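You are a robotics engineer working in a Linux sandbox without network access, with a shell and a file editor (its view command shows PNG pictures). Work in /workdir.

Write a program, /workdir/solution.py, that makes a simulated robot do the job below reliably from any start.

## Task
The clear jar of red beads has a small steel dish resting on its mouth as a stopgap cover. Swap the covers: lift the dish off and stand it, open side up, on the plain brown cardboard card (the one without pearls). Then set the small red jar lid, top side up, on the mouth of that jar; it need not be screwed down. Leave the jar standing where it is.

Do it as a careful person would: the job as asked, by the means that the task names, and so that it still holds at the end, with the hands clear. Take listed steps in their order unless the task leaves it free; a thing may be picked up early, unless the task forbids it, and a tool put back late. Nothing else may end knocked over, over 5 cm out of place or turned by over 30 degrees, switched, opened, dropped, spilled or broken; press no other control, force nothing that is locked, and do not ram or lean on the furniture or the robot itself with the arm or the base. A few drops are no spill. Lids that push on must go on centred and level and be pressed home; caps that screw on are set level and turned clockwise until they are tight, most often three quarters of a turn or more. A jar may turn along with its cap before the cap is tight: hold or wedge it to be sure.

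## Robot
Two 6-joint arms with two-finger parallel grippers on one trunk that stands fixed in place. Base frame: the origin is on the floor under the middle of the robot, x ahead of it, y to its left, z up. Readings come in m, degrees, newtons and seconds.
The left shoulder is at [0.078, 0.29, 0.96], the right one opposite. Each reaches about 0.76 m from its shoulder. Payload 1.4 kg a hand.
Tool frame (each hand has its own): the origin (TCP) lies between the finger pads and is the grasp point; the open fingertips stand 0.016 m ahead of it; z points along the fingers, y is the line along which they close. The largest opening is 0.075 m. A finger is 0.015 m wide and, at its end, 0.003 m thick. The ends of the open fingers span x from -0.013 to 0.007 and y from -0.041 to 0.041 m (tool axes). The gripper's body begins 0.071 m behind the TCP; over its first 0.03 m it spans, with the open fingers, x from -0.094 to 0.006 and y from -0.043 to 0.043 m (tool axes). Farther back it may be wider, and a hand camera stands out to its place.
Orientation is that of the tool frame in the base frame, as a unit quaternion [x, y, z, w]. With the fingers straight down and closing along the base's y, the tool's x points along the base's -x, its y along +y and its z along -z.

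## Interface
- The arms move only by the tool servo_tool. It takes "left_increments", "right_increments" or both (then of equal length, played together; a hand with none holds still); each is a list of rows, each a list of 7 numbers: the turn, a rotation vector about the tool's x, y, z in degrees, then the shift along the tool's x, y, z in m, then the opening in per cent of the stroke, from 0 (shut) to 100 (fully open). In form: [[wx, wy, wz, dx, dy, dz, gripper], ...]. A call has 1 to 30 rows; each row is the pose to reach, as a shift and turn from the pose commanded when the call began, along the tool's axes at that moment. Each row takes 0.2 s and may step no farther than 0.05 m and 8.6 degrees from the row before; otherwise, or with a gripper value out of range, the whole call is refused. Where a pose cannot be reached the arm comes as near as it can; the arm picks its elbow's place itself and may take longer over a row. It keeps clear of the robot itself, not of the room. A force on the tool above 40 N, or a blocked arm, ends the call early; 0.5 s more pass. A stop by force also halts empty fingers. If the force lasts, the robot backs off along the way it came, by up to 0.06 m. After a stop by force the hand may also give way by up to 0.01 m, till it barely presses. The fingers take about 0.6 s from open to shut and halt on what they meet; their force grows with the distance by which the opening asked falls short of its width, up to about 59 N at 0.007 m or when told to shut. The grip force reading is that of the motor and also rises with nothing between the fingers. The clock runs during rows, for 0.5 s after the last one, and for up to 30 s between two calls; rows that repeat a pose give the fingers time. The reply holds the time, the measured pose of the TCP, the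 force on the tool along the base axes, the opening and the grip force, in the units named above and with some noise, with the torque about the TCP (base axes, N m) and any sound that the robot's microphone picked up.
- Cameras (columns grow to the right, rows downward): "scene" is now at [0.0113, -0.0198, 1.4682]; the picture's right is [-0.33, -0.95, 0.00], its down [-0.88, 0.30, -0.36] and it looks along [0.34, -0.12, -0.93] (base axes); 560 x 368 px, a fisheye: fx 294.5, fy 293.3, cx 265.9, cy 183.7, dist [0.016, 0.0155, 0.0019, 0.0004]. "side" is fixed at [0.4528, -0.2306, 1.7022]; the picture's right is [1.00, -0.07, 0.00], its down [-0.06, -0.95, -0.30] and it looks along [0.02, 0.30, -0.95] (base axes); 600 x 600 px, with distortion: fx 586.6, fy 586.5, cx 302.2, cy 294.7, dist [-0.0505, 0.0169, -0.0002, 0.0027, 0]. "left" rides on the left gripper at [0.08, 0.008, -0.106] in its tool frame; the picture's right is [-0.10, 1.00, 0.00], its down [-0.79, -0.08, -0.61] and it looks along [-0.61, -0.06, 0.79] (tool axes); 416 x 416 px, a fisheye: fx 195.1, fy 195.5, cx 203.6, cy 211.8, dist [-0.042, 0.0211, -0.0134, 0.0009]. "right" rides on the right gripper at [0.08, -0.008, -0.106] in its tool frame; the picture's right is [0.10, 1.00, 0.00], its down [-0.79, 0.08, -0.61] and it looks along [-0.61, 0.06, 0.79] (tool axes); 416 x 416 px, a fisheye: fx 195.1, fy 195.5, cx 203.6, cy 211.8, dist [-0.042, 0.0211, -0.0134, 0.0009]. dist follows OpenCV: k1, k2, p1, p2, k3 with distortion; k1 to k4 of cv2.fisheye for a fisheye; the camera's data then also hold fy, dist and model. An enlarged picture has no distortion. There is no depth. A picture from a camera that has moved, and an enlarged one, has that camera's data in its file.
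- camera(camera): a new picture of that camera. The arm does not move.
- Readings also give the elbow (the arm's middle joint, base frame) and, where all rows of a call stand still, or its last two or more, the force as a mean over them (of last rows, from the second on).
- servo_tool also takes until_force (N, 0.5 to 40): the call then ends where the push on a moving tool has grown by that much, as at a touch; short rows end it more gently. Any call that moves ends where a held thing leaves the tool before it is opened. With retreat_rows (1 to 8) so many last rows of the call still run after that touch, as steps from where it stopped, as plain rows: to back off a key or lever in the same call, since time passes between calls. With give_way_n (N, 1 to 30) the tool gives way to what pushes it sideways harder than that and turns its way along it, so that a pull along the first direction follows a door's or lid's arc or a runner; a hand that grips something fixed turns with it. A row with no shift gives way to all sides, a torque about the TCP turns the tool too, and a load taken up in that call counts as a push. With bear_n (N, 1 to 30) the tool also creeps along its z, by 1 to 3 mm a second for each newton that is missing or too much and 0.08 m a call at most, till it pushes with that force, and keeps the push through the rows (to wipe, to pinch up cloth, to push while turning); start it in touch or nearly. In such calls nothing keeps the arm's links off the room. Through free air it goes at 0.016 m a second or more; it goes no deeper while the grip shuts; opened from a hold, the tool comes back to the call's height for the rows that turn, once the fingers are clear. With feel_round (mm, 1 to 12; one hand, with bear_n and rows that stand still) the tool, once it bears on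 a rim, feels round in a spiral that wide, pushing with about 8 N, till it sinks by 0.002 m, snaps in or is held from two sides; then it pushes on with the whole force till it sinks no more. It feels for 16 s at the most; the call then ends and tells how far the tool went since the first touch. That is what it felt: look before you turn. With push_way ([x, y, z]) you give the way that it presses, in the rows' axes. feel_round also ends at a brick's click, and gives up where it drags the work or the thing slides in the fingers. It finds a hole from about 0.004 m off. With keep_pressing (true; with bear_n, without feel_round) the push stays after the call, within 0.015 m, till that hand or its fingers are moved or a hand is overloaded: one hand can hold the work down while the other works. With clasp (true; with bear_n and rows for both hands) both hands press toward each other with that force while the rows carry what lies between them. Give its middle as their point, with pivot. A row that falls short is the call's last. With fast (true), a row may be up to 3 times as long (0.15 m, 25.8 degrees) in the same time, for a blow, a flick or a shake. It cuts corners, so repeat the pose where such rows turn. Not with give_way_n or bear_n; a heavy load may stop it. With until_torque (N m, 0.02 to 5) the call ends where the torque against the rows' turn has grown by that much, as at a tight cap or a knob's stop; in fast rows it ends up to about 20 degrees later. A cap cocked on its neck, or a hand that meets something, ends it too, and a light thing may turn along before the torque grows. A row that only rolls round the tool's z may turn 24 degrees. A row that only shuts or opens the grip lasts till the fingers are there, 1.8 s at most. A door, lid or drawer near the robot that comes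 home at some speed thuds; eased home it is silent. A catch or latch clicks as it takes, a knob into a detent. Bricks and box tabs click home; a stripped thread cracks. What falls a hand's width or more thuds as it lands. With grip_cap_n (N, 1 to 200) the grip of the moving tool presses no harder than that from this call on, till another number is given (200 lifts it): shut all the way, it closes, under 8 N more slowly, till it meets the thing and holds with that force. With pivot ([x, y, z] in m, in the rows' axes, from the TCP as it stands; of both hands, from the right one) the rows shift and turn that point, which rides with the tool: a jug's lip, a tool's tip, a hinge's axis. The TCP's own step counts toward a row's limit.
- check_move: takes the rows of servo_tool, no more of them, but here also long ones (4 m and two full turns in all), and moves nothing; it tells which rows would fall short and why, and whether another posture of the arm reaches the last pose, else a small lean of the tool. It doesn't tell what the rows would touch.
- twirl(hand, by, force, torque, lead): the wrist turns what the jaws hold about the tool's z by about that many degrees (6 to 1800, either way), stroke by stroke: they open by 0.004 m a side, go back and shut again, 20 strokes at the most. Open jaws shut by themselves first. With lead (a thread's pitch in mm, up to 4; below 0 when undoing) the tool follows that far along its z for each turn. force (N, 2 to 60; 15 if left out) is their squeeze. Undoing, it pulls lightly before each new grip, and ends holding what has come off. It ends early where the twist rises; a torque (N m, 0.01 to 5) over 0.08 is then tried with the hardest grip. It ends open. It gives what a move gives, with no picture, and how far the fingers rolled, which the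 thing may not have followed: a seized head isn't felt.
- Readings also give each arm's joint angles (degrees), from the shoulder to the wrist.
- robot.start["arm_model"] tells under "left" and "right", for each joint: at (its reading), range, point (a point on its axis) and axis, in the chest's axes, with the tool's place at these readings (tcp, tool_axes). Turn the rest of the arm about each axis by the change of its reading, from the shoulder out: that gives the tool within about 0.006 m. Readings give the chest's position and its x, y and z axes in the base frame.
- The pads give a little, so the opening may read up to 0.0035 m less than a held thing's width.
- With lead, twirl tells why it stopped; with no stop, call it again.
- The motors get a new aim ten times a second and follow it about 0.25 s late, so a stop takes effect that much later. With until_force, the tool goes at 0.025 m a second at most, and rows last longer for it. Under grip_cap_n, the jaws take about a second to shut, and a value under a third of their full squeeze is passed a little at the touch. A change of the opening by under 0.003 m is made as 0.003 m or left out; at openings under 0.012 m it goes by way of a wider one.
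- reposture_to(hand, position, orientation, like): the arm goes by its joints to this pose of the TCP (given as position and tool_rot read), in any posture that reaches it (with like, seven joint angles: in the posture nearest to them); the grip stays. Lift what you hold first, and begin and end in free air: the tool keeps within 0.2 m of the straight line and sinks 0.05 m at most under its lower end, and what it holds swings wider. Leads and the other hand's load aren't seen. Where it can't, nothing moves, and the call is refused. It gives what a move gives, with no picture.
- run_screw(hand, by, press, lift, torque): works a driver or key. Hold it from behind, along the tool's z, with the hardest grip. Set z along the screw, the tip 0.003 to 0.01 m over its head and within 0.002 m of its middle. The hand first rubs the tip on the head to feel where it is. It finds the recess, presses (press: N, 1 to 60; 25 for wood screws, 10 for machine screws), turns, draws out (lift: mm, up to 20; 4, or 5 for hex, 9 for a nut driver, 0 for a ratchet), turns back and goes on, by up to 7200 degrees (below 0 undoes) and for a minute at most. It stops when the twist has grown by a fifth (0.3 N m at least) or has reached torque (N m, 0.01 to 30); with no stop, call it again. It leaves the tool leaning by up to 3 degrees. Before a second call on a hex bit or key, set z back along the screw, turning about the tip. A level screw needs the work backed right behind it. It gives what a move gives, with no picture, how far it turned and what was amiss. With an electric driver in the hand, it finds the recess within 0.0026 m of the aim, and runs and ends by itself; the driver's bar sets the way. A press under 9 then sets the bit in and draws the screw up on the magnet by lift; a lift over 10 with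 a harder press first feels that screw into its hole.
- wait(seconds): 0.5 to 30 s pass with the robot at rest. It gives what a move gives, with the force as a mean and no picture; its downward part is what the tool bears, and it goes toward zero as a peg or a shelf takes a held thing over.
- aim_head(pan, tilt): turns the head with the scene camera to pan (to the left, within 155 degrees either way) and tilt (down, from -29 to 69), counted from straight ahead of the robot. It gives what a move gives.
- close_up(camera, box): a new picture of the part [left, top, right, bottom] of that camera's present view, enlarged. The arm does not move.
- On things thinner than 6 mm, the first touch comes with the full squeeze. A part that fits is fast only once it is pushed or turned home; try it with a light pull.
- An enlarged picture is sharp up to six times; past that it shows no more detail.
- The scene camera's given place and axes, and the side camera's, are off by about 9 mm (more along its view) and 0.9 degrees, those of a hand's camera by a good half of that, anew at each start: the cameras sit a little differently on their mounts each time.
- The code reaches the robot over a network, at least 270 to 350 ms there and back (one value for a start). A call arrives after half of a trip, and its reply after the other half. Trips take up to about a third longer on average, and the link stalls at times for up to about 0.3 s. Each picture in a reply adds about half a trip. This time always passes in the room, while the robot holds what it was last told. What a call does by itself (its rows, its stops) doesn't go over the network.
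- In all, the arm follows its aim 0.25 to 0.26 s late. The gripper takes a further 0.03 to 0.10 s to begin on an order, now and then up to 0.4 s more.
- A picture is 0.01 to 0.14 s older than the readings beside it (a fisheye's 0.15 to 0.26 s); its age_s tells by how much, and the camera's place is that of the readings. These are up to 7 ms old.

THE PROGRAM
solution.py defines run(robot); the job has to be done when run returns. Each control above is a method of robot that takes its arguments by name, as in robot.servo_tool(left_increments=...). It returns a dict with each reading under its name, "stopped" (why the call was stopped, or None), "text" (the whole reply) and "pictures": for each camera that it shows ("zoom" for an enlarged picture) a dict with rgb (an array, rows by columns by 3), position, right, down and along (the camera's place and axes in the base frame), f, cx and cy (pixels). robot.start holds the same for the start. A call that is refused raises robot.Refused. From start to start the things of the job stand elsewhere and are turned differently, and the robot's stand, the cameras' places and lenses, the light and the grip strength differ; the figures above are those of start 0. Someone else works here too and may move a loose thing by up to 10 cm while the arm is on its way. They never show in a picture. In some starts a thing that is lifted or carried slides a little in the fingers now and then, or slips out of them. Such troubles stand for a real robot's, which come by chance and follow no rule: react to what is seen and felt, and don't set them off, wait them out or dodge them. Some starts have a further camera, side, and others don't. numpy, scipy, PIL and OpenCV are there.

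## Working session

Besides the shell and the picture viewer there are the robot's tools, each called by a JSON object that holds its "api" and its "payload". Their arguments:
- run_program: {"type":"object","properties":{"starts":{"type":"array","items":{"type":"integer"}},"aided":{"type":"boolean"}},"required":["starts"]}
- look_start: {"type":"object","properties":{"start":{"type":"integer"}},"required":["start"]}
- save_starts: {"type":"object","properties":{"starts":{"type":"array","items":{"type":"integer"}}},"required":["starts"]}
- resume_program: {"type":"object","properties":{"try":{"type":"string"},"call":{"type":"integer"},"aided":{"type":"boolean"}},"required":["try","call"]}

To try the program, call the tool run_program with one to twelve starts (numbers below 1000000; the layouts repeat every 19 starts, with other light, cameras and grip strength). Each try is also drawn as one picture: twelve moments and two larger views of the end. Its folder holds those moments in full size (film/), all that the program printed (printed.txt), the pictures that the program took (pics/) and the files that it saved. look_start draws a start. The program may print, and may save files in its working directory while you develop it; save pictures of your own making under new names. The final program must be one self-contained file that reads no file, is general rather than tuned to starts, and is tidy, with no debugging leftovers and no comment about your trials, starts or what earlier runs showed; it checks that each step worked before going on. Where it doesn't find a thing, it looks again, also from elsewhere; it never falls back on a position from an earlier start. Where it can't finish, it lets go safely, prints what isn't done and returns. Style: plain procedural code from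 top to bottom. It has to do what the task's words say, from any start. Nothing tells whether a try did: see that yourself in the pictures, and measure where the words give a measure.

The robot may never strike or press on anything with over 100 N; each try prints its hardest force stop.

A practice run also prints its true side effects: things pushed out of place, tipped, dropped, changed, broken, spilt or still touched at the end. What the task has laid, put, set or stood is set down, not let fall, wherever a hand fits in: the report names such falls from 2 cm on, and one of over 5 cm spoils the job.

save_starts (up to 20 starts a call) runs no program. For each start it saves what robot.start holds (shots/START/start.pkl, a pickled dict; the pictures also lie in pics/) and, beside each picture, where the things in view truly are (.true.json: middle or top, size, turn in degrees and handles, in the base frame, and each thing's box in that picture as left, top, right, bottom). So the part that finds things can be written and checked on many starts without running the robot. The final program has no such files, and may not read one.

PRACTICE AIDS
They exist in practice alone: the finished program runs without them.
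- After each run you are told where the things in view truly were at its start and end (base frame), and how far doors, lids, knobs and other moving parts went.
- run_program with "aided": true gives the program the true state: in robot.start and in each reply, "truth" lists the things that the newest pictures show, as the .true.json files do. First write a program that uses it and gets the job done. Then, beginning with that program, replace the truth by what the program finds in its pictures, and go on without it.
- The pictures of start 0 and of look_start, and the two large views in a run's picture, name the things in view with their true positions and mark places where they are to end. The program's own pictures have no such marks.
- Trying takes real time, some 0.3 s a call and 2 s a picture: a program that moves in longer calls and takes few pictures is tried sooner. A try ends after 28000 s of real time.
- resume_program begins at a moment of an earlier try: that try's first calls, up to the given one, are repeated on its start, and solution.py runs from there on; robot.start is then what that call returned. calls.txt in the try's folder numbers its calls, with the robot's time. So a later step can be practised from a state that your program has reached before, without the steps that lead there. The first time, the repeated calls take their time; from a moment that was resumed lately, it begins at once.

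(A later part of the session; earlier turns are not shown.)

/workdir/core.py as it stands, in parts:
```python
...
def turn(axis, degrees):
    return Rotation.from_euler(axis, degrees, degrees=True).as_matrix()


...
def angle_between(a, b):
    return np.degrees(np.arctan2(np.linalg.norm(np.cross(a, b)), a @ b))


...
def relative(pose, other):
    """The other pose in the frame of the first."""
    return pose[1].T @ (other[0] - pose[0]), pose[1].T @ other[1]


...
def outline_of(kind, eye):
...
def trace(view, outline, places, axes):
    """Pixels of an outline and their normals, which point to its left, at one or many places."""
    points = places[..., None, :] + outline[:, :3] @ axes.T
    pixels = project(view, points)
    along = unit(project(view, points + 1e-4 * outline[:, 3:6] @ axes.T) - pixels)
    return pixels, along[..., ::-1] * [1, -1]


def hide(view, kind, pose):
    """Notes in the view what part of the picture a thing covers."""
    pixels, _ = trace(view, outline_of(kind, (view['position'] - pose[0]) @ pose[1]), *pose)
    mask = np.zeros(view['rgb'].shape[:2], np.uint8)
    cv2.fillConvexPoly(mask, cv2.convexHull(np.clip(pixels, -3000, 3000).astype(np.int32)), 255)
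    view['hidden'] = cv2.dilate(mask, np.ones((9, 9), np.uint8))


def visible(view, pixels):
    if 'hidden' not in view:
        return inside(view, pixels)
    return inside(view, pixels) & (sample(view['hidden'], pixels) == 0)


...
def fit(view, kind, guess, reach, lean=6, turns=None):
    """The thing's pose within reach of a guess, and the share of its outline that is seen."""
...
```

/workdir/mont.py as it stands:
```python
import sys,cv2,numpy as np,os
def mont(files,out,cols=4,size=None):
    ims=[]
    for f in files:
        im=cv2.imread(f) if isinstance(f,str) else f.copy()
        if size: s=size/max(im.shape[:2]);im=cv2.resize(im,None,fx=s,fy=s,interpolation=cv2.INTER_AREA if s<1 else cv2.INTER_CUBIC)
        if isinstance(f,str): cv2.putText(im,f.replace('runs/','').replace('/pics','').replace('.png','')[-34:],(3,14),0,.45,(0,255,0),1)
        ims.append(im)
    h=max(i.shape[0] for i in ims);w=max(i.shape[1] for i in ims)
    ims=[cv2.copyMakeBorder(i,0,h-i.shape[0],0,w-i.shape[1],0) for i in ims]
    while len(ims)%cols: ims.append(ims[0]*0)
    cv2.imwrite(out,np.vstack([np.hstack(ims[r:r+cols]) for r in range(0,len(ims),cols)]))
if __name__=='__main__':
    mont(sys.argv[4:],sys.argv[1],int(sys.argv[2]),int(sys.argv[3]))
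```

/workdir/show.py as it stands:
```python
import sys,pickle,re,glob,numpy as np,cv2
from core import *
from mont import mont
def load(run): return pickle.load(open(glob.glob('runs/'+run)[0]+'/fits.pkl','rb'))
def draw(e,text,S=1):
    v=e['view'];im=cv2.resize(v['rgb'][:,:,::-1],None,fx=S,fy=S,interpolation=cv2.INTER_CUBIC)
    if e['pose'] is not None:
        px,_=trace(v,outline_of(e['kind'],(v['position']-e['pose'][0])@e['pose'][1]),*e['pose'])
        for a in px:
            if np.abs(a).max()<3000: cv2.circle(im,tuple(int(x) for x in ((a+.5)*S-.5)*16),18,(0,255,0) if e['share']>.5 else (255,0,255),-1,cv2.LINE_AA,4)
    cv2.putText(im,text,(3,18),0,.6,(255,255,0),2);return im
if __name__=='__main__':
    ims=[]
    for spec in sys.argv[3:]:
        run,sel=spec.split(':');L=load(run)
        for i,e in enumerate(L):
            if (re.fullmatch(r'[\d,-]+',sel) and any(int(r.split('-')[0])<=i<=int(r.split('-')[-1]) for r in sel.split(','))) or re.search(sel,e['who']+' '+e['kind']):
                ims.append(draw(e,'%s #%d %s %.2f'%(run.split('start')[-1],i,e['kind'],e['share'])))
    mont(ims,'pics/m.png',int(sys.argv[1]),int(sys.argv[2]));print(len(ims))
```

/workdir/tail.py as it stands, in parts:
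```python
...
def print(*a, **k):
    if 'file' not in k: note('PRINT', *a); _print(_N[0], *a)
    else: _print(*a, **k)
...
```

{"api": "run_program", "payload": {"starts": [1,4,13,5,17,9,11,15,14], "aided": true}}

```text
start 1: the program ran to its end; ended at 139 s after 110 calls; force stops 0; side effects: none; picture: runs/015_start1/film.png
truly, at the start (base frame, m): steel dish middle [0.501, -0.037, 0.865], turned 1.0 degrees; plain winding card middle [0.463, 0.166, 0.761], turned -117.0 degrees; jar lid middle [0.612, -0.179, 0.766], turned -45.0 degrees; red bead jar middle [0.501, -0.037, 0.804], turned 1.0 degrees; teal floss middle [0.382, 0.34, 0.761]; teal floss reel middle [0.307, 0.385, 0.786], turned -45.0 degrees
truly, at the end (base frame, m): steel dish middle [0.465, 0.167, 0.779], turned 13.0 degrees; plain winding card middle [0.463, 0.166, 0.761], turned -117.0 degrees; jar lid middle [0.501, -0.036, 0.848], turned -26.0 degrees; red bead jar middle [0.501, -0.036, 0.804], turned 1.0 degrees; teal floss reel middle [0.307, 0.385, 0.786], turned -45.0 degrees; winder spindle middle [0.29, 0.488, 0.784], turned to 0.0 degrees (shut 0.0, open 360.0); winder crank middle [0.231, 0.547, 0.781], turned to 0.0 degrees (shut 0.0, open 360.0); teal floss middle [0.382, 0.34, 0.761]; thimble middle [0.343, 0.612, 0.771], turned -45.0 degrees; gold thread reel middle [0.538, 0.431, 0.786], turned -45.0 degrees; teaspoon middle [0.378, 0.675, 0.767], turned -33.0 degrees; gold thread middle [0.549, 0.428, 0.76]
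truly, parts that move: winder spindle turns from 0 (shut) to 360 (open) degrees: 0 at the start, 0 to 0 on the way, 0 at the end; winder crank turns from 0 (shut) to 360 (open) degrees: 0 at the start, 0 to 0 on the way, 0 at the end; upper front lock turns from 0 (shut) to 80 (open) degrees: -0 at the start, -0 to -0 on the way, -0 at the end; lower front lock turns from 0 (shut) to 80 (open) degrees: -0 at the start, -0 to -0 on the way, -0 at the end; front leg section slides from 0 (shut) to 150 (open) mm: -0 at the start, -0 to -0 on the way, -0 at the end; front leg foot section slides from 0 (shut) to 150 (open) mm: -0 at the start, -0 to -0 on the way, -0 at the end; front tripod leg turns from -1 (shut) to 16 (open) degrees: -0 at the start, -0 to -0 on the way, -0 at the end; front leg brace turns from -2 (shut) to 60 (open) degrees: 0 at the start, 0 to 0 on the way, 0 at the end
0 fault ('shift', 'card', 0.07, -0.07)
110 Done: the dish stands on the card and the lid sits on the jar.

start 4: the program ran to its end; ended at 138 s after 112 calls; force stops 0; side effects: none; picture: runs/015_start4/film.png
truly, at the start (base frame, m): steel dish middle [0.412, 0.019, 0.865], turned -130.0 degrees; plain winding card middle [0.364, 0.2, 0.761], turned 32.0 degrees; jar lid middle [0.569, -0.145, 0.766], turned -45.0 degrees; red bead jar middle [0.412, 0.019, 0.804], turned -130.0 degrees; upper front lock middle [0.537, 0.3, 0.831], turned to -0.0 degrees (shut 0.0, open 80.0); teal floss middle [0.276, 0.376, 0.761]; front leg section middle [0.552, 0.316, 0.867], slid to -0.0 (shut 0.0, open 0.15); lower front lock middle [0.532, 0.294, 0.805], turned to -0.0 degrees (shut 0.0, open 80.0); front leg foot section middle [0.547, 0.311, 0.846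], slid to -0.0 (shut 0.0, open 0.15); front tripod leg middle [0.564, 0.329, 0.919], turned to -0.0 degrees (shut -1.0, open 16.0); teal floss reel middle [0.201, 0.421, 0.786], turned -45.0 degrees; front leg brace middle [0.574, 0.339, 0.846], turned to 0.0 degrees (shut -2.0, open 60.0); tripod middle [0.601, 0.368, 0.951], turned -45.0 degrees; glass bowl middle [0.619, 0.211, 0.784], turned -45.0 degrees; tilt lock knob middle [0.581, 0.371, 1.096], turned to 0.0 degrees (shut 0.0, open 120.0); pan head middle [0.603, 0.37, 1.083], turned to -0.0 degrees (shut 0.0, open 90.0)
truly, at the end (base frame, m): steel dish middle [0.364, 0.203, 0.779], turned -105.0 degrees; plain winding card middle [0.364, 0.2, 0.761], turned 32.0 degrees; jar lid middle [0.413, 0.019, 0.848], turned -18.0 degrees; red bead jar middle [0.413, 0.019, 0.804], turned -130.0 degrees; teal floss reel middle [0.201, 0.421, 0.786], turned -45.0 degrees; winder spindle middle [0.184, 0.523, 0.784], turned to 0.0 degrees (shut 0.0, open 360.0); teal floss middle [0.276, 0.376, 0.761]; turn counter pointer middle [0.227, 0.56, 0.778], turned to 0.0 degrees (shut 0.0, open 360.0); winder crank middle [0.125, 0.582, 0.781], turned to 0.0 degrees (shut 0.0, open 360.0); gold thread reel middle [0.432, 0.467, 0.786], turned -45.0 degrees; thimble middle [0.237, 0.647, 0.771], turned -45.0 degrees; gold thread middle [0.443, 0.464, 0.76]; tilt lock knob middle [0.581, 0.371, 1.096], turned to 0.0 degrees (shut 0.0, open 120.0); front tripod leg middle [0.564, 0.329, 0.919], turned to -0.0 degrees (shut -1.0, open 16.0); left tripod leg middle [0.586, 0.424, 0.919], turned to -0.0 degrees (shut -1.0, open 16.0); front leg section middle [0.552, 0.316, 0.867], slid to -0.0 (shut 0.0, open 0.15)
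truly, parts that move: upper front lock turns from 0 (shut) to 80 (open) degrees: -0 at the start, -0 to -0 on the way, -0 at the end; front leg section slides from 0 (shut) to 150 (open) mm: -0 at the start, -0 to -0 on the way, -0 at the end; lower front lock turns from 0 (shut) to 80 (open) degrees: -0 at the start, -0 to -0 on the way, -0 at the end; front leg foot section slides from 0 (shut) to 150 (open) mm: -0 at the start, -0 to -0 on the way, -0 at the end; front tripod leg turns from -1 (shut) to 16 (open) degrees: -0 at the start, -0 to -0 on the way, -0 at the end; front leg brace turns from -2 (shut) to 60 (open) degrees: 0 at the start, 0 to 0 on the way, 0 at the end; tilt lock knob turns from 0 (shut) to 120 (open) degrees: 0 at the start, 0 to 0 on the way, 0 at the end; pan head turns from 0 (shut) to 90 (open) degrees: -0 at the start, -0 to -0 on the way, -0 at the end
0 fault ('shift', 'jar', -0.07, -0.07)
112 Done: the dish stands on the card and the lid sits on the jar.

start 13: the program ran to its end; ended at 164 s after 128 calls; force stops 0; side effects: none; picture: runs/015_start13/film.png
truly, at the start (base frame, m): steel dish middle [0.654, 0.031, 0.865], turned -100.0 degrees; plain winding card middle [0.52, 0.148, 0.761], turned 132.0 degrees; jar lid middle [0.6, -0.149, 0.766], turned -90.0 degrees; red bead jar middle [0.654, 0.031, 0.804], turned -100.0 degrees
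truly, at the end (base frame, m): steel dish middle [0.521, 0.147, 0.779], turned -122.0 degrees; plain winding card middle [0.52, 0.148, 0.761], turned 132.0 degrees; jar lid middle [0.655, 0.032, 0.848], turned -74.0 degrees; red bead jar middle [0.655, 0.032, 0.804], turned -100.0 degrees
truly, parts that move: upper front lock turns from 0 (shut) to 80 (open) degrees: -0 at the start, -0 to -0 on the way, -0 at the end; lower front lock turns from 0 (shut) to 80 (open) degrees: -0 at the start, -0 to -0 on the way, -0 at the end
0 fault ('shift', 'dish', -0.08, 0.05)
16 the dish is not where it was
128 Done: the dish stands on the card and the lid sits on the jar.

start 5: the program ran to its end; ended at 163 s after 121 calls; force stops 0; side effects: none; picture: runs/015_start5/film.png
truly, at the start (base frame, m): steel dish middle [0.53, 0.033, 0.865], turned 143.0 degrees; plain winding card middle [0.406, 0.098, 0.761], turned -143.0 degrees; jar lid middle [0.599, -0.193, 0.766], turned -45.0 degrees; red bead jar middle [0.53, 0.033, 0.804], turned 143.0 degrees; teal floss middle [0.382, 0.34, 0.761]; teal floss reel middle [0.308, 0.385, 0.786], turned -45.0 degrees; upper front lock middle [0.644, 0.264, 0.831], turned to -0.0 degrees (shut 0.0, open 80.0); lower front lock middle [0.638, 0.258, 0.805], turned to -0.0 degrees (shut 0.0, open 80.0); front leg section middle [0.658, 0.281, 0.867], slid to -0.0 (shut 0.0, open 0.15); front leg foot section middle [0.654, 0.275, 0.846], slid to -0.0 (shut 0.0, open 0.15); front tripod leg middle [0.67, 0.294, 0.919], turned to -0.0 degrees (shut -1.0, open 16.0); winder spindle middle [0.29, 0.488, 0.784], turned to 0.0 degrees (shut 0.0, open 360.0); gold thread reel middle [0.539, 0.431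, 0.786], turned -45.0 degrees; front leg brace middle [0.68, 0.303, 0.846], turned to 0.0 degrees (shut -2.0, open 60.0); gold thread middle [0.55, 0.428, 0.76]; tilt lock knob middle [0.687, 0.336, 1.096], turned to 0.0 degrees (shut 0.0, open 120.0)
truly, at the end (base frame, m): steel dish middle [0.407, 0.098, 0.779], turned 140.0 degrees; plain winding card middle [0.406, 0.098, 0.761], turned -143.0 degrees; jar lid middle [0.529, 0.034, 0.848], turned -22.0 degrees; red bead jar middle [0.529, 0.034, 0.804], turned 144.0 degrees; teal floss reel middle [0.308, 0.385, 0.786], turned -45.0 degrees; winder spindle middle [0.29, 0.488, 0.784], turned to 0.0 degrees (shut 0.0, open 360.0); winder crank middle [0.231, 0.547, 0.781], turned to 0.0 degrees (shut 0.0, open 360.0); teal floss middle [0.382, 0.34, 0.761]; thimble middle [0.343, 0.612, 0.771], turned -45.0 degrees; gold thread reel middle [0.539, 0.431, 0.786], turned -45.0 degrees; teaspoon middle [0.378, 0.675, 0.767], turned -33.0 degrees; gold thread middle [0.55, 0.428, 0.76]
truly, parts that move: upper front lock turns from 0 (shut) to 80 (open) degrees: -0 at the start, -0 to -0 on the way, -0 at the end; lower front lock turns from 0 (shut) to 80 (open) degrees: -0 at the start, -0 to -0 on the way, -0 at the end; front leg section slides from 0 (shut) to 150 (open) mm: -0 at the start, -0 to -0 on the way, -0 at the end; front leg foot section slides from 0 (shut) to 150 (open) mm: -0 at the start, -0 to -0 on the way, -0 at the end; front tripod leg turns from -1 (shut) to 16 (open) degrees: -0 at the start, -0 to -0 on the way, -0 at the end; winder spindle turns from 0 (shut) to 360 (open) degrees: 0 at the start, 0 to 0 on the way, 0 at the end; front leg brace turns from -2 (shut) to 60 (open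) degrees: 0 at the start, 0 to 0 on the way, 0 at the end; tilt lock knob turns from 0 (shut) to 120 (open) degrees: 0 at the start, 0 to 0 on the way, 0 at the end
0 fault ('shift', 'lid', -0.03, 0.095)
62 the lid is not where it was
121 Done: the dish stands on the card and the lid sits on the jar.

start 17: the program ran to its end; ended at 137 s after 104 calls; force stops 0; side effects: none; picture: runs/015_start17/film.png
truly, at the start (base frame, m): steel dish middle [0.45, 0.071, 0.865], turned 104.0 degrees; plain winding card middle [0.405, 0.245, 0.761], turned -37.0 degrees; jar lid middle [0.633, -0.138, 0.766], turned -45.0 degrees; red bead jar middle [0.45, 0.071, 0.804], turned 104.0 degrees; teal floss middle [0.347, 0.376, 0.761]; teal floss reel middle [0.272, 0.421, 0.786], turned -45.0 degrees; upper front lock middle [0.608, 0.3, 0.831], turned to -0.0 degrees (shut 0.0, open 80.0); front leg section middle [0.623, 0.316, 0.867], slid to -0.0 (shut 0.0, open 0.15); front leg foot section middle [0.618, 0.31, 0.846], slid to -0.0 (shut 0.0, open 0.15); lower front lock middle [0.603, 0.294, 0.805], turned to -0.0 degrees (shut 0.0, open 80.0); front tripod leg middle [0.635, 0.329, 0.919], turned to -0.0 degrees (shut -1.0, open 16.0); front leg brace middle [0.644, 0.338, 0.846], turned to 0.0 degrees (shut -2.0, open 60.0); gold thread reel middle [0.503, 0.466, 0.786], turned -45.0 degrees; tripod middle [0.672, 0.368, 0.951], turned -45.0 degrees; tilt lock knob middle [0.652, 0.371, 1.096], turned to 0.0 degrees (shut 0.0, open 120.0); gold thread middle [0.514, 0.464, 0.76]
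truly, at the end (base frame, m): steel dish middle [0.403, 0.245, 0.779], turned 123.0 degrees; plain winding card middle [0.405, 0.245, 0.761], turned -37.0 degrees; jar lid middle [0.448, 0.071, 0.848], turned -18.0 degrees; red bead jar middle [0.448, 0.071, 0.804], turned 104.0 degrees; teal floss reel middle [0.272, 0.421, 0.786], turned -45.0 degrees; winder spindle middle [0.255, 0.523, 0.784], turned to 0.0 degrees (shut 0.0, open 360.0); winder crank middle [0.196, 0.582, 0.781], turned to 0.0 degrees (shut 0.0, open 360.0); teal floss middle [0.347, 0.376, 0.761]; thimble middle [0.308, 0.647, 0.771], turned -45.0 degrees; gold thread reel middle [0.503, 0.466, 0.786], turned -45.0 degrees; gold thread middle [0.514, 0.464, 0.76]; teaspoon middle [0.343, 0.711, 0.767], turned -33.0 degrees; front tripod leg middle [0.635, 0.329, 0.919], turned to -0.0 degrees (shut -1.0, open 16.0); tilt lock knob middle [0.652, 0.371, 1.096], turned to 0.0 degrees (shut 0.0, open 120.0); front leg section middle [0.623, 0.316, 0.867], slid to -0.0 (shut 0.0, open 0.15)
truly, parts that move: upper front lock turns from 0 (shut) to 80 (open) degrees: -0 at the start, -0 to -0 on the way, -0 at the end; front leg section slides from 0 (shut) to 150 (open) mm: -0 at the start, -0 to -0 on the way, -0 at the end; front leg foot section slides from 0 (shut) to 150 (open) mm: -0 at the start, -0 to -0 on the way, -0 at the end; lower front lock turns from 0 (shut) to 80 (open) degrees: -0 at the start, -0 to -0 on the way, -0 at the end; front tripod leg turns from -1 (shut) to 16 (open) degrees: -0 at the start, -0 to -0 on the way, -0 at the end; front leg brace turns from -2 (shut) to 60 (open) degrees: 0 at the start, 0 to 0 on the way, 0 at the end; tilt lock knob turns from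 0 (shut) to 120 (open) degrees: 0 at the start, 0 to 0 on the way, 0 at the end; winder spindle turns from 0 (shut) to 360 (open) degrees: 0 at the start, 0 to 0 on the way, 0 at the end
0 fault ('drop', 'dish', 1, 0.6)
104 Done: the dish stands on the card and the lid sits on the jar.

start 9: the program ran to its end; ended at 187 s after 143 calls; force stops 0; side effects: steel dish was dropped, not set down; picture: runs/015_start9/film.png
truly, at the start (base frame, m): steel dish middle [0.486, 0.075, 0.865], turned -153.0 degrees; plain winding card middle [0.354, 0.137, 0.761], turned 64.0 degrees; jar lid middle [0.596, -0.054, 0.766], turned -45.0 degrees; red bead jar middle [0.486, 0.075, 0.804], turned -153.0 degrees; teal floss middle [0.311, 0.411, 0.761]; upper front lock middle [0.573, 0.335, 0.831], turned to -0.0 degrees (shut 0.0, open 80.0); lower front lock middle [0.567, 0.329, 0.805], turned to -0.0 degrees (shut 0.0, open 80.0); front leg section middle [0.587, 0.352, 0.867], slid to -0.0 (shut 0.0, open 0.15); front leg foot section middle [0.583, 0.346, 0.846], slid to -0.0 (shut 0.0, open 0.15); teal floss reel middle [0.237, 0.456, 0.786], turned -45.0 degrees; front tripod leg middle [0.6, 0.365, 0.919], turned to -0.0 degrees (shut -1.0, open 16.0); front leg brace middle [0.609, 0.374, 0.846], turned to 0.0 degrees (shut -2.0, open 60.0); glass bowl middle [0.655, 0.246, 0.784], turned -45.0 degrees; tripod middle [0.636, 0.403, 0.951], turned -45.0 degrees; tilt lock knob middle [0.616, 0.407, 1.096], turned to 0.0 degrees (shut 0.0, open 120.0); tassel floss middle [0.667, 0.106, 0.763]
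truly, at the end (base frame, m): steel dish middle [0.353, 0.138, 0.779], turned -153.0 degrees; plain winding card middle [0.354, 0.137, 0.761], turned 64.0 degrees; jar lid middle [0.486, 0.075, 0.848], turned -29.0 degrees; red bead jar middle [0.486, 0.075, 0.804], turned -154.0 degrees; teal floss reel middle [0.237, 0.456, 0.786], turned -45.0 degrees; winder spindle middle [0.219, 0.559, 0.784], turned to 0.0 degrees (shut 0.0, open 360.0); teal floss middle [0.311, 0.411, 0.761]; turn counter pointer middle [0.262, 0.595, 0.778], turned to 0.0 degrees (shut 0.0, open 360.0); winder crank middle [0.16, 0.618, 0.781], turned to 0.0 degrees (shut 0.0, open 360.0); gold thread reel middle [0.468, 0.502, 0.786], turned -45.0 degrees; thimble middle [0.272, 0.682, 0.771], turned -45.0 degrees; gold thread middle [0.479, 0.499, 0.76]; front tripod leg middle [0.6, 0.365, 0.919], turned to -0.0 degrees (shut -1.0, open 16.0); tilt lock knob middle [0.616, 0.407, 1.096], turned to 0.0 degrees (shut 0.0, open 120.0); front leg section middle [0.587, 0.352, 0.867], slid to -0.0 (shut 0.0, open 0.15); front leg foot section middle [0.583, 0.346, 0.846], slid to -0.0 (shut 0.0, open 0.15)
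truly, parts that move: upper front lock turns from 0 (shut) to 80 (open) degrees: -0 at the start, -0 to -0 on the way, -0 at the end; lower front lock turns from 0 (shut) to 80 (open) degrees: -0 at the start, -0 to -0 on the way, -0 at the end; front leg section slides from 0 (shut) to 150 (open) mm: -0 at the start, -0 to -0 on the way, -0 at the end; front leg foot section slides from 0 (shut) to 150 (open) mm: -0 at the start, -0 to -0 on the way, -0 at the end; front tripod leg turns from -1 (shut) to 16 (open) degrees: -0 at the start, -0 to -0 on the way, -0 at the end; front leg brace turns from -2 (shut) to 60 (open) degrees: 0 at the start, 0 to 0 on the way, 0 at the end; tilt lock knob turns from 0 (shut) to 120 (open) degrees: 0 at the start, 0 to 0 on the way, 0 at the end; winder spindle turns from 0 (shut) to 360 (open) degrees: 0 at the start, 0 to 0 on the way, 0 at the end
0 fault ('drop', 'dish', 2, 0.7)
29 the dish slipped out of the fingers
143 Done: the dish stands on the card and the lid sits on the jar.

start 11: the program ran to its end; ended at 174 s after 133 calls; force stops 0; side effects: none; picture: runs/015_start11/film.png
truly, at the start (base frame, m): steel dish middle [0.399, 0.034, 0.865], turned 63.0 degrees; plain winding card middle [0.333, 0.182, 0.761], turned -151.0 degrees; jar lid middle [0.56, -0.136, 0.766], turned -45.0 degrees; red bead jar middle [0.399, 0.034, 0.804], turned 63.0 degrees; front tripod leg middle [0.564, 0.329, 0.919], turned to -0.0 degrees (shut -1.0, open 16.0); teal floss middle [0.276, 0.376, 0.761]; front leg section middle [0.552, 0.316, 0.867], slid to -0.0 (shut 0.0, open 0.15); upper front lock middle [0.537, 0.3, 0.831], turned to -0.0 degrees (shut 0.0, open 80.0); front leg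 foot section middle [0.547, 0.311, 0.846], slid to -0.0 (shut 0.0, open 0.15); lower front lock middle [0.532, 0.294, 0.805], turned to -0.0 degrees (shut 0.0, open 80.0); teal floss reel middle [0.201, 0.421, 0.786], turned -45.0 degrees; tilt lock knob middle [0.581, 0.371, 1.096], turned to 0.0 degrees (shut 0.0, open 120.0); tripod middle [0.601, 0.368, 0.951], turned -45.0 degrees; pan head middle [0.603, 0.37, 1.083], turned to -0.0 degrees (shut 0.0, open 90.0); tilt handle middle [0.604, 0.393, 1.11], turned to -0.0 degrees (shut 0.0, open 75.0); phone clamp jaw middle [0.603, 0.371, 1.177], slid to -0.0 (shut 0.0, open 0.032)
truly, at the end (base frame, m): steel dish middle [0.331, 0.183, 0.779], turned 81.0 degrees; plain winding card middle [0.333, 0.182, 0.761], turned -151.0 degrees; jar lid middle [0.399, 0.034, 0.848], turned -16.0 degrees; red bead jar middle [0.399, 0.034, 0.804], turned 64.0 degrees; teal floss reel middle [0.201, 0.421, 0.786], turned -45.0 degrees; winder spindle middle [0.184, 0.523, 0.784], turned to 0.0 degrees (shut 0.0, open 360.0); teal floss middle [0.276, 0.376, 0.761]; winder crank middle [0.125, 0.582, 0.781], turned to 0.0 degrees (shut 0.0, open 360.0); gold thread reel middle [0.432, 0.467, 0.786], turned -45.0 degrees; thimble middle [0.237, 0.647, 0.771], turned -45.0 degrees; gold thread middle [0.443, 0.464, 0.76]; tilt lock knob middle [0.581, 0.371, 1.096], turned to 0.0 degrees (shut 0.0, open 120.0); front tripod leg middle [0.564, 0.329, 0.919], turned to -0.0 degrees (shut -1.0, open 16.0); left tripod leg middle [0.586, 0.424, 0.919], turned to -0.0 degrees (shut -1.0, open 16.0); teaspoon middle [0.272, 0.711, 0.767], turned -33.0 degrees; tripod middle [0.601, 0.368, 0.951], turned -45.0 degrees
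truly, parts that move: front tripod leg turns from -1 (shut) to 16 (open) degrees: -0 at the start, -0 to -0 on the way, -0 at the end; front leg section slides from 0 (shut) to 150 (open) mm: -0 at the start, -0 to -0 on the way, -0 at the end; upper front lock turns from 0 (shut) to 80 (open) degrees: -0 at the start, -0 to -0 on the way, -0 at the end; front leg foot section slides from 0 (shut) to 150 (open) mm: -0 at the start, -0 to -0 on the way, -0 at the end; lower front lock turns from 0 (shut) to 80 (open) degrees: -0 at the start, -0 to -0 on the way, -0 at the end; tilt lock knob turns from 0 (shut) to 120 (open) degrees: 0 at the start, 0 to 0 on the way, 0 at the end; pan head turns from 0 (shut) to 90 (open) degrees: -0 at the start, -0 to -0 on the way, -0 at the end; tilt handle turns from 0 (shut) to 75 (open) degrees: -0 at the start, -0 to -0 on the way, -0 at the end
0 fault ('drop', 'lid', 1, 0.8)
75 the lid slipped out of the fingers
133 Done: the dish stands on the card and the lid sits on the jar.

start 15: the program ran to its end; ended at 193 s after 139 calls; force stops 0; side effects: none; picture: runs/015_start15/film.png
truly, at the start (base frame, m): steel dish middle [0.509, -0.059, 0.865], turned 167.0 degrees; plain winding card middle [0.436, 0.021, 0.761], turned -52.0 degrees; jar lid middle [0.627, -0.203, 0.766], turned -45.0 degrees; red bead jar middle [0.509, -0.059, 0.804], turned 167.0 degrees; teal floss middle [0.311, 0.34, 0.761]; upper front lock middle [0.573, 0.264, 0.831], turned to -0.0 degrees (shut 0.0, open 80.0); lower front lock middle [0.567, 0.258, 0.805], turned to -0.0 degrees (shut 0.0, open 80.0); front leg section middle [0.587, 0.281, 0.867], slid to -0.0 (shut 0.0, open 0.15); front leg foot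 section middle [0.583, 0.275, 0.846], slid to -0.0 (shut 0.0, open 0.15); front tripod leg middle [0.6, 0.294, 0.919], turned to -0.0 degrees (shut -1.0, open 16.0); teal floss reel middle [0.237, 0.385, 0.786], turned -45.0 degrees; front leg brace middle [0.609, 0.303, 0.846], turned to 0.0 degrees (shut -2.0, open 60.0); glass bowl middle [0.655, 0.175, 0.784], turned -45.0 degrees; tripod middle [0.636, 0.332, 0.951], turned -45.0 degrees; tilt lock knob middle [0.616, 0.336, 1.096], turned to 0.0 degrees (shut 0.0, open 120.0); gold thread reel middle [0.468, 0.431, 0.786], turned -45.0 degrees
truly, at the end (base frame, m): steel dish middle [0.437, 0.02, 0.779], turned 172.0 degrees; plain winding card middle [0.436, 0.021, 0.761], turned -52.0 degrees; jar lid middle [0.509, -0.06, 0.848], turned -108.0 degrees; red bead jar middle [0.509, -0.06, 0.804], turned 167.0 degrees; teal floss reel middle [0.237, 0.385, 0.786], turned -45.0 degrees; winder spindle middle [0.219, 0.488, 0.784], turned to 0.0 degrees (shut 0.0, open 360.0); winder crank middle [0.16, 0.547, 0.781], turned to 0.0 degrees (shut 0.0, open 360.0); teal floss middle [0.311, 0.34, 0.761]; thimble middle [0.272, 0.612, 0.771], turned -45.0 degrees; gold thread reel middle [0.468, 0.431, 0.786], turned -45.0 degrees; gold thread middle [0.479, 0.428, 0.76]; teaspoon middle [0.308, 0.675, 0.767], turned -33.0 degrees; tilt lock knob middle [0.616, 0.336, 1.096], turned to 0.0 degrees (shut 0.0, open 120.0); front tripod leg middle [0.6, 0.294, 0.919], turned to -0.0 degrees (shut -1.0, open 16.0); left tripod leg middle [0.622, 0.388, 0.919], turned to -0.0 degrees (shut -1.0, open 16.0); front leg section middle [0.587, 0.281, 0.867], slid to -0.0 (shut 0.0, open 0.15)
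truly, parts that move: upper front lock turns from 0 (shut) to 80 (open) degrees: -0 at the start, -0 to -0 on the way, -0 at the end; lower front lock turns from 0 (shut) to 80 (open) degrees: -0 at the start, -0 to -0 on the way, -0 at the end; front leg section slides from 0 (shut) to 150 (open) mm: -0 at the start, -0 to -0 on the way, -0 at the end; front leg foot section slides from 0 (shut) to 150 (open) mm: -0 at the start, -0 to -0 on the way, -0 at the end; front tripod leg turns from -1 (shut) to 16 (open) degrees: -0 at the start, -0 to -0 on the way, -0 at the end; front leg brace turns from -2 (shut) to 60 (open) degrees: 0 at the start, 0 to 0 on the way, 0 at the end; tilt lock knob turns from 0 (shut) to 120 (open) degrees: 0 at the start, 0 to 0 on the way, 0 at the end; winder spindle turns from 0 (shut) to 360 (open) degrees: 0 at the start, 0 to 0 on the way, 0 at the end
0 fault ('drop', 'lid', 3, 0.5)
79 the lid slipped out of the fingers
139 Done: the dish stands on the card and the lid sits on the jar.

start 14: the program ran to its end; ended at 128 s after 96 calls; force stops 0; side effects: none; picture: runs/015_start14/film.png
truly, at the start (base frame, m): steel dish middle [0.453, 0.084, 0.865], turned 168.0 degrees; plain winding card middle [0.319, 0.248, 0.761], turned -86.0 degrees; jar lid middle [0.578, -0.012, 0.766], turned -45.0 degrees; red bead jar middle [0.453, 0.084, 0.804], turned 168.0 degrees; teal floss middle [0.347, 0.447, 0.761]; teal floss reel middle [0.272, 0.492, 0.786], turned -45.0 degrees; upper front lock middle [0.608, 0.371, 0.831], turned to -0.0 degrees (shut 0.0, open 80.0); lower front lock middle [0.603, 0.365, 0.805], turned to -0.0 degrees (shut 0.0, open 80.0); front leg section middle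 [0.623, 0.387, 0.867], slid to -0.0 (shut 0.0, open 0.15); front leg foot section middle [0.618, 0.381, 0.846], slid to -0.0 (shut 0.0, open 0.15); front tripod leg middle [0.635, 0.4, 0.919], turned to -0.0 degrees (shut -1.0, open 16.0); gold thread reel middle [0.503, 0.537, 0.786], turned -45.0 degrees; winder spindle middle [0.254, 0.594, 0.784], turned to 0.0 degrees (shut 0.0, open 360.0); gold thread middle [0.514, 0.534, 0.76]; tilt lock knob middle [0.652, 0.442, 1.096], turned to 0.0 degrees (shut 0.0, open 120.0); tripod middle [0.672, 0.439, 0.951], turned -45.0 degrees
truly, at the end (base frame, m): steel dish middle [0.317, 0.25, 0.779], turned -171.0 degrees; plain winding card middle [0.319, 0.248, 0.761], turned -86.0 degrees; jar lid middle [0.452, 0.084, 0.848], turned -30.0 degrees; red bead jar middle [0.452, 0.084, 0.804], turned 167.0 degrees; teal floss reel middle [0.272, 0.492, 0.786], turned -45.0 degrees; teal floss middle [0.347, 0.447, 0.761]; winder spindle middle [0.254, 0.594, 0.784], turned to 0.0 degrees (shut 0.0, open 360.0); winder crank middle [0.195, 0.653, 0.781], turned to 0.0 degrees (shut 0.0, open 360.0); gold thread reel middle [0.503, 0.537, 0.786], turned -45.0 degrees; thimble middle [0.307, 0.718, 0.771], turned -45.0 degrees; gold thread middle [0.514, 0.534, 0.76]; front tripod leg middle [0.635, 0.4, 0.919], turned to -0.0 degrees (shut -1.0, open 16.0); front leg section middle [0.623, 0.387, 0.867], slid to -0.0 (shut 0.0, open 0.15); upper front lock middle [0.608, 0.371, 0.831], turned to -0.0 degrees (shut 0.0, open 80.0); tilt lock knob middle [0.652, 0.442, 1.096], turned to 0.0 degrees (shut 0.0, open 120.0); front leg foot section middle [0.618, 0.381, 0.846], slid to -0.0 (shut 0.0, open 0.15)
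truly, parts that move: upper front lock turns from 0 (shut) to 80 (open) degrees: -0 at the start, -0 to -0 on the way, -0 at the end; lower front lock turns from 0 (shut) to 80 (open) degrees: -0 at the start, -0 to -0 on the way, -0 at the end; front leg section slides from 0 (shut) to 150 (open) mm: -0 at the start, -0 to -0 on the way, -0 at the end; front leg foot section slides from 0 (shut) to 150 (open) mm: -0 at the start, -0 to -0 on the way, -0 at the end; front tripod leg turns from -1 (shut) to 16 (open) degrees: -0 at the start, -0 to -0 on the way, -0 at the end; winder spindle turns from 0 (shut) to 360 (open) degrees: 0 at the start, 0 to 0 on the way, 0 at the end; tilt lock knob turns from 0 (shut) to 120 (open) degrees: 0 at the start, 0 to 0 on the way, 0 at the end; winder crank turns from 0 (shut) to 360 (open) degrees: 0 at the start, 0 to 0 on the way, 0 at the end
0 fault ('cock', -0.005, 0.0)
96 Done: the dish stands on the card and the lid sits on the jar.
```

```bash
cd /workdir; for s in 17 9 11 15 14; do echo "== $s"; grep -A14 FAULT runs/015_start$s/notes.txt | cut -c1-175; done; echo; grep -E "PICK |PRINT" runs/015_start{9,15,13,5}/notes.txt | cut -c1-150
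```

```text
== 17
26 FAULT ('drop', 'dish', 1, 0.6)
27   move move l at [467.4 113.6 892.2] by [-4.8  3.  15.9] lead [ 4.6 -1.7 11.1] gap 4.0
28   move move l at [468.9 114.2 895.9] by [1.5 0.6 3.7] lead [ 3.1 -2.3  7.4] gap 22.7
29   move move l at [469.6 114.1 896.8] by [ 0.7 -0.1  0.9] lead [ 2.4 -2.2  6.5] gap 1.4
30   move move l at [469.5 112.9 915.4] by [-0.1 -1.2 18.6] lead [ 2.7 -2.3 10.9] gap 1.8
30 PICKED [ 16.  -31.4  39.8]
31   move move l at [415.5 283.  922.3] by [-54.  170.1   6.9] lead [0.8 0.2 4. ] gap 1.8
32   move move l at [415.6 283.4 885.2] by [  0.1   0.4 -37.1] lead [ 0.7 -0.2 -1.7] gap 1.8
33 fit 12 check_load<stand_on_card dish share 0.30 at [412.3 243.5 852.4] moved [1.2 0.6 1.2] tilt [-0.1 -0.5] err [ 2.3  4.5 13.9] 8
33 fit 13 check_load<stand_on_card dish share 0.77 at [412.5 238.4 832.2] moved [  1.3  -4.6 -19. ] tilt [-5.7 -2.6] err [ 2.5 -0.6 -6.3] 8
34 fit 14 sight<find_near card share 0.98 at [399.4 248.2 760.4] moved [-12.3   5.9   0.4] tilt [1.2 0.6] err [-5.6  3.2 -1.6] 0
35   move move l at [408.5 296.3 857.8] by [ -6.6  12.6 -27.6] lead [2.2 0.3 0.8] gap 1.8
36 fit 15 check_load<stand_on_card dish share 0.73 at [398.6 248.4 808.3] moved [-0.8  0.5  0.3] tilt [1.  0.1] err [-0.4 -1.6 -5.2] 1
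37 fit 16 sight<stand_on_card card share 1.00 at [401.7 245.9 756.5] moved [ 2.3 -2.3 -3.9] tilt [ 1.7 -0.6] err [-3.3  0.9 -5.5] 0
38   move move l at [415.3 295.  835.3] by [  7.3  -1.6 -23. ] lead [-0.7 -1.8 -2.8] gap 1.8
== 9
25 FAULT ('drop', 'dish', 2, 0.7)
26   move move l at [410.3 149.6 929.8] by [-94.5  35.9   2.4] lead [ 1.3 -0.4  5. ] gap 4.1
27   move move l at [410.3 149.5 930.1] by [ 0.  -0.1  0.3] lead [ 1.3 -0.3  4.7] gap 22.1
28   move move l at [410.4 149.9 930.3] by [0.1 0.4 0.2] lead [ 1.2 -0.7  4.5] gap 0.0
29   move move l at [371.1 165.6 932.9] by [-39.3  15.7   2.6] lead [-0.1 -0.9  1.9] gap 0.0
29 PRINT the dish slipped out of the fingers
30   move move l at [370.4 166.1 967.6] by [-0.7  0.5 34.7] lead [ 0.7 -0.5  5.3] gap 0.0
31   move move l at [370.2 166.9 969.4] by [-0.2  0.8  1.8] lead [ 0.9 -1.3  3.5] gap 75.1
32   move move l at [ 220.7  417.9 1026.5] by [-149.5  251.    57.1] lead [-0.7  2.1  3.5] gap 75.1
33   move move r at [ 218.8 -420.9 1029.4] by [ 0.6 -0.6  1. ] lead [1.2 0.9 0.6] gap 75.1
36 hunt 11 dish [array([404., 128., 760.]), array([376.,  88., 760.]), array([336.,  76., 848.]), array([848., -72., 848.]), array([648., 228., 760.])]
37 fit 12 hunt<survey dish share 0.91 at [416.3 130.7 732.5] moved [ 12.3   2.7 -27.5] tilt [ 0.8 -2.1] err [ 12.3  -4.3 -29. ] 3
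40 hunt 13 jar [array([480.,  68., 848.]), array([540., -56., 848.]), array([612., 288., 848.]), array([324., 136., 848.]), array([824., 400., 848.])]
41 fit 14 hunt<survey jar share 0.86 at [491.4  68.4 834.2] moved [ 11.4   0.4 -13.8] tilt [1.2 0.7] err [  5.4  -6.6 -13.8] 0
44 hunt 15 card [array([352., 128., 760.]), array([696., 312., 760.]), array([512.,  76., 760.]), array([ 460., -256.,  760.]), array([592., -84., 760.])]
== 11
71 FAULT ('drop', 'lid', 1, 0.8)
72   move move r at [ 555.5 -132.8  805.5] by [-2.7 -1.8 27.5] lead [ 2.2  1.8 11.2] gap 44.6
73   move move r at [ 555.4 -132.5  805.4] by [-0.1  0.3 -0.1] lead [ 2.3  1.5 11.3] gap 56.6
74   move move r at [ 555.5 -132.2  805.7] by [0.1 0.3 0.3] lead [ 2.2  1.2 11. ] gap 0.0
75   move move r at [ 555.1 -132.6  816.4] by [-0.4 -0.4 10.7] lead [ 3.1  1.6 11.6] gap 0.0
75 PRINT the lid slipped out of the fingers
76   move move l at [ 221.4  417.  1030.2] by [0.5 0.7 0.7] lead [-1.4  3.  -0.2] gap 74.9
77   move move r at [ 553.  -133.6  845.8] by [-2.1 -1.  29.4] lead [ 2.1  1.  10.6] gap 0.0
78   move move r at [ 554.8 -133.4  848.9] by [1.8 0.2 3.1] lead [0.3 0.8 7.5] gap 74.9
79   move move r at [ 554.  -134.7  953. ] by [ -0.8  -1.3 104.1] lead [0.8 1.3 7. ] gap 74.9
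80   move move r at [ 219.6 -422.7 1026.4] by [-334.4 -288.    73.4] lead [0.4 2.7 3.6] gap 74.9
83 hunt 29 lid [array([ 548., -128.,  760.]), array([ 488. , -116. ,  841.5]), array([380. ,  40. , 841.5]), array([400.,  44., 760.]), array([580. , 276. , 841.5])]
84 fit 30 hunt<survey lid share 0.99 at [ 546.1 -129.2  761.5] moved [-1.9 -1.2  1.5] tilt [-0.3 -0.5] err [-7.9  8.8  2. ] 0
87 hunt 31 jar [array([392.,  44., 848.]), array([ 500., -116.,  848.]), array([584., 280., 848.]), array([808., 400., 848.]), array([ 732., -120.,  848.])]
88 fit 32 hunt<survey jar share 0.84 at [390.8  42.  851. ] moved [-1.2 -2.   3. ] tilt [ 0.9 -0.5] err [-8.2  8.   3. ] 0
== 15
75 FAULT ('drop', 'lid', 3, 0.5)
76   move move r at [ 570.1 -126.9  907.5] by [-50.7  78.6   5. ] lead [ 0.2 -0.1  6.7] gap 44.4
77   move move r at [ 569.8 -127.   906.9] by [-0.3 -0.1 -0.6] lead [ 0.5 -0.   7.3] gap 56.5
78   move move r at [ 569.6 -126.7  906.8] by [-0.2  0.3 -0.1] lead [ 0.7 -0.3  7.4] gap 0.0
79   move move r at [520.5 -50.2 908. ] by [-49.1  76.5   1.2] lead [-2.5  1.4  6.2] gap 0.0
79 PRINT the lid slipped out of the fingers
80   move move l at [ 218.9  421.2 1031.4] by [0.1 0.1 0.4] lead [ 1.1 -1.2 -1.4] gap 75.0
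81   move move r at [520.3 -51.1 939. ] by [-0.2 -0.9 31. ] lead [0.2 0.9 9. ] gap 0.0
82   move move r at [520.6 -51.3 941.2] by [ 0.3 -0.2  2.2] lead [-0.1  1.1  6.8] gap 74.6
83   move move r at [ 219.7 -420.  1029. ] by [-300.9 -368.7   87.8] lead [0.3 0.  1. ] gap 74.6
86 hunt 30 lid [array([ 524. , -100. ,  841.5]), array([ 588., -112.,  760.]), array([636. , 256. , 841.5]), array([712., 292., 760.]), array([532., -40., 760.])]
87 fit 31 hunt<survey lid share 0.50 at [ 530.  -100.8  829. ] moved [  6.   -0.8 -12.5] tilt [0.5 2. ] err [-42.   26.2  69.5] 0
88 fit 32 hunt<survey lid share 0.99 at [ 570.6 -110.2  779. ] moved [-17.4   1.8  19. ] tilt [-0.1 -0.8] err [-1.4 16.8 19.5] 0
91 hunt 33 jar [array([524., -44., 848.]), array([ 536., -104.,  848.]), array([640., 268., 848.]), array([480., -40., 848.]), array([ 788., -148.,  848.])]
92 fit 34 hunt<survey jar share 0.93 at [508.  -43.2 867.8] moved [-16.    0.8  19.8] tilt [ 0.4 -0.9] err [-1.  15.8 19.8] 0
== 14
78 FAULT ('cock', -0.005, 0.0)
79 fit 32 check_load<lid_and_jar lid share 0.81 at [455.1 100.7 889.3] moved [ 0.1 -0.1 -0. ] tilt [-3.8 -3.2] err [ 0.1  7.7 10.8] 3
79 fit 33 lid_and_jar<lid_and_jar jar share 0.96 at [456.4  92.9 857.8] moved [ 0.   0.1 -0. ] tilt [-2.6 -0.4] err [3.4 8.9 9.8] 0
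79 OFFSET [ 5.8  5.6 31.5] lid tilt [-2.9 -1. ] jar [-2.6 -0.4] grip [ 6.6 -0.1 16.9]
80   move move r at [446.3  85.7 896. ] by [-3.2 -9.4 -9.6] lead [ 1.9 -1.   7.5] gap 44.4
81 fit 34 check_load<lid_and_jar lid share 0.81 at [451.1  91.9 879.9] moved [ 0.4  0.5 -0.2] tilt [-3.9 -3.5] err [ 2.1  5.9 10.4] 3
81 fit 35 lid_and_jar<lid_and_jar jar share 0.99 at [456.4  91.3 858.4] moved [ 0.  -1.5  0.6] tilt [-2.5 -0.2] err [ 3.4  7.3 10.4] 0
81 OFFSET [-2.7  3.6 21.7] lid tilt [-3.3 -1.3] jar [-2.5 -0.2] grip [ 6.3  0.  17.4]
82   move move r at [448.2  81.6 890. ] by [ 3.1 -4.2 -6.3] lead [ 0.5 -0.2  3.6] gap 44.4
83 fit 36 check_load<lid_and_jar lid share 0.85 at [452.8  87.4 874.1] moved [-0.2 -0.2  0.1] tilt [-4.2 -3.7] err [ 0.8  5.4 10.6] 3
83 fit 37 lid_and_jar<lid_and_jar jar share 0.98 at [455.6  91.3 858.2] moved [-0.8 -0.  -0.2] tilt [-2.6 -0.2] err [ 2.6  7.3 10.2] 0
83 OFFSET [-4.2 -1.2 16. ] lid tilt [-3.5 -1.3] jar [-2.6 -0.2] grip [ 6.5  0.  17.2]
84   move move r at [447.6  82.3 886.1] by [ 0.8  0.8 -4.4] lead [-0.2 -0.1 -2.6] gap 44.4
85 fit 38 check_load<lid_and_jar lid share 0.82 at [452.5  88.6 870.1] moved [ 0.1  0.2 -0.1] tilt [-4.4 -4.4] err [1.5 5.6 9.6] 4
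85 fit 39 lid_and_jar<lid_and_jar jar share 0.92 at [455.5  91.4 857.7] moved [-0.1  0.  -0.6] tilt [-2.7 -0.1] err [2.5 7.4 9.7] 0

runs/015_start9/notes.txt:0 PRINT fault ('drop', 'dish', 2, 0.7)
runs/015_start9/notes.txt:12 PICK dish left [481.4  67.  848. ] yaw -29 tilt 28 grip [ 15.  -34.9  40.2] ease 53
runs/015_start9/notes.txt:29 PRINT the dish slipped out of the fingers
runs/015_start9/notes.txt:45 PICK dish left [402.1 126.1 760. ] yaw -27 tilt 28 grip [ 15.  -34.9  40.2] ease 92
runs/015_start9/notes.txt:92 PICK lid right [590.8 -60.6 760. ] yaw 24 tilt 38 grip [ 6.8  0.  17.7] ease 49
runs/015_start9/notes.txt:143 PRINT Done: the dish stands on the card and the lid sits on the jar.
runs/015_start15/notes.txt:0 PRINT fault ('drop', 'lid', 3, 0.5)
runs/015_start15/notes.txt:12 PICK dish right [523.5 -44.9 848. ] yaw 39 tilt 33 grip [ 17.8 -34.9  38.8] ease 52
runs/015_start15/notes.txt:59 PICK lid right [ 640.7 -191.2  760. ] yaw 11 tilt 38 grip [ 6.8  0.  17.7] ease 45
runs/015_start15/notes.txt:79 PRINT the lid slipped out of the fingers
runs/015_start15/notes.txt:92 PICK lid right [ 585.3 -113.2  760. ] yaw 80 tilt 47 grip [ 8.   0.  16.5] ease 36
runs/015_start15/notes.txt:139 PRINT Done: the dish stands on the card and the lid sits on the jar.
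runs/015_start13/notes.txt:0 PRINT fault ('shift', 'dish', -0.08, 0.05)
runs/015_start13/notes.txt:13 PICK dish left [552.1  82.7 848. ] yaw -24 tilt 37 grip [ 20.4 -34.9  37.1] ease 50
runs/015_start13/notes.txt:16 PRINT the dish is not where it was
runs/015_start13/notes.txt:27 PICK dish left [632.   32.7 848. ] yaw 5 tilt 47 grip [ 25.1 -34.9  33.1] ease 45
runs/015_start13/notes.txt:81 PICK lid right [ 583.4 -143.9  760. ] yaw 17 tilt 47 grip [ 8.   0.  16.5] ease 75
runs/015_start13/notes.txt:128 PRINT Done: the dish stands on the card and the lid sits on the jar.
runs/015_start5/notes.txt:0 PRINT fault ('shift', 'lid', -0.03, 0.095)
runs/015_start5/notes.txt:12 PICK dish left [533.3  43.5 848. ] yaw -28 tilt 37 grip [20.4 34.9 37.1] ease 50
runs/015_start5/notes.txt:59 PICK lid right [575.5 -90.7 760. ] yaw 22 tilt 38 grip [ 6.8  0.  17.7] ease 59
runs/015_start5/notes.txt:62 PRINT the lid is not where it was
runs/015_start5/notes.txt:74 PICK lid right [ 605.5 -185.7  760. ] yaw 12 tilt 38 grip [ 6.8  0.  17.7] ease 59
runs/015_start5/notes.txt:121 PRINT Done: the dish stands on the card and the lid sits on the jar.
```

```bash
cd /workdir && cat > t7.py <<'E'
import sys,glob,pickle,numpy as np,cv2
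from core import *
from show import draw
from mont import mont
np.set_printoptions(precision=1,suppress=True)
ims=[]
for d in sorted(glob.glob('runs/013*')+glob.glob('runs/015*')):
    L=pickle.load(open(d+'/fits.pkl','rb'))
    for i,e in enumerate(L):
        if e['who']=='sight<stand_on_card' and e['kind']=='dish':
            v=dict(e['view']);dish=e['pose'];hide(v,'dish',dish)
            card,s=fit(v,'card',e['guess'],.012,lean=3)
            px,_=trace(v,outline_of('card',None),*card)
            # wrong guesses
            bad=[fit(v,'card',(e['guess'][0]+.06*turn('z',a)[:,0],e['guess'][1]),.012,lean=3)[1] for a in range(0,360,60)]
            print(d,'%.2f %.2f vis %.2f'%(e['share'],s,visible(v,px[None]).mean()),relative(card,dish)[0]*1000,'%.0f'%angle_between(card[1][:,2],dish[1][:,2]),np.round(bad,2)*100)
            ims.append(draw(dict(view=v,kind='card',pose=card,share=s),d[5:]))
mont(ims,'pics/m.png',6,260)
E
python t7.py
```

```text
runs/013_start23 0.87 1.00 vis 0.48 [ 0.9  1.9 -0.7] 1 [ 0.  0. 30.  0. 35. 13.]
runs/013_start24 0.92 1.00 vis 0.57 [ 1.8 -0.6 -0.9] 0 [ 0.  0. 37.  0.  0. 13.]
runs/013_start27 0.78 1.00 vis 0.68 [-0.3 -5.  -0.6] 2 [27. 49.  0.  0. 48.  0.]
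runs/013_start3 0.91 1.00 vis 0.41 [-0.7 -0.7 -1.2] 0 [ 0.  0. 45.  0.  0.  0.]
runs/013_start30 0.93 1.00 vis 0.48 [ 0.1  0.5 -0.9] 0 [ 0.  0. 27.  0. 33.  0.]
runs/013_start31 0.77 1.00 vis 0.66 [ 3.1 -5.5 -1.7] 0 [ 0. 30. 36. 38. 57.  0.]
runs/013_start33 0.86 1.00 vis 0.46 [ 0.4 -0.4 -1.7] 1 [31.  0.  0. 21.  0.  0.]
runs/013_start34 0.79 1.00 vis 0.64 [ 0.6 -6.1 -1.9] 1 [ 0.  0. 40.  0.  0. 45.]
runs/015_start1 0.77 1.00 vis 0.64 [ 1.5 -2.1 -0.8] 2 [ 0. 36.  0.  0. 48.  0.]
runs/015_start11 0.91 1.00 vis 0.50 [-1.3  0.7 -0.8] 1 [ 0.  0. 24.  0.  0.  0.]
runs/015_start13 0.88 0.88 vis 0.43 [-4.  -0.  -1.2] 0 [ 0.  0. 49.  0. 32.  0.]
runs/015_start14 0.84 1.00 vis 0.43 [-0.2  0.  -2.2] 1 [49.  0.  0. 14.  0.  0.]
runs/015_start15 0.92 1.00 vis 0.62 [-1.  -2.9 -1.5] 1 [ 0.  0. 39. 31.  0. 46.]
runs/015_start17 0.92 0.98 vis 0.39 [ 0.2  1.8 -0.3] 0 [ 0.  0. 40.  0. 24.  0.]
runs/015_start4 0.92 1.00 vis 0.55 [ 1.2 -0.6 -1.4] 0 [ 0. 36. 41.  0. 30. 27.]
runs/015_start5 0.85 0.97 vis 0.52 [ 2.8 -3.3 -1.8] 0 [ 0.  0. 24.  0. 22. 45.]
runs/015_start9 0.92 1.00 vis 0.46 [-0.2 -0.4 -1.7] 1 [ 0. 36.  0.  0. 43.  0.]
```

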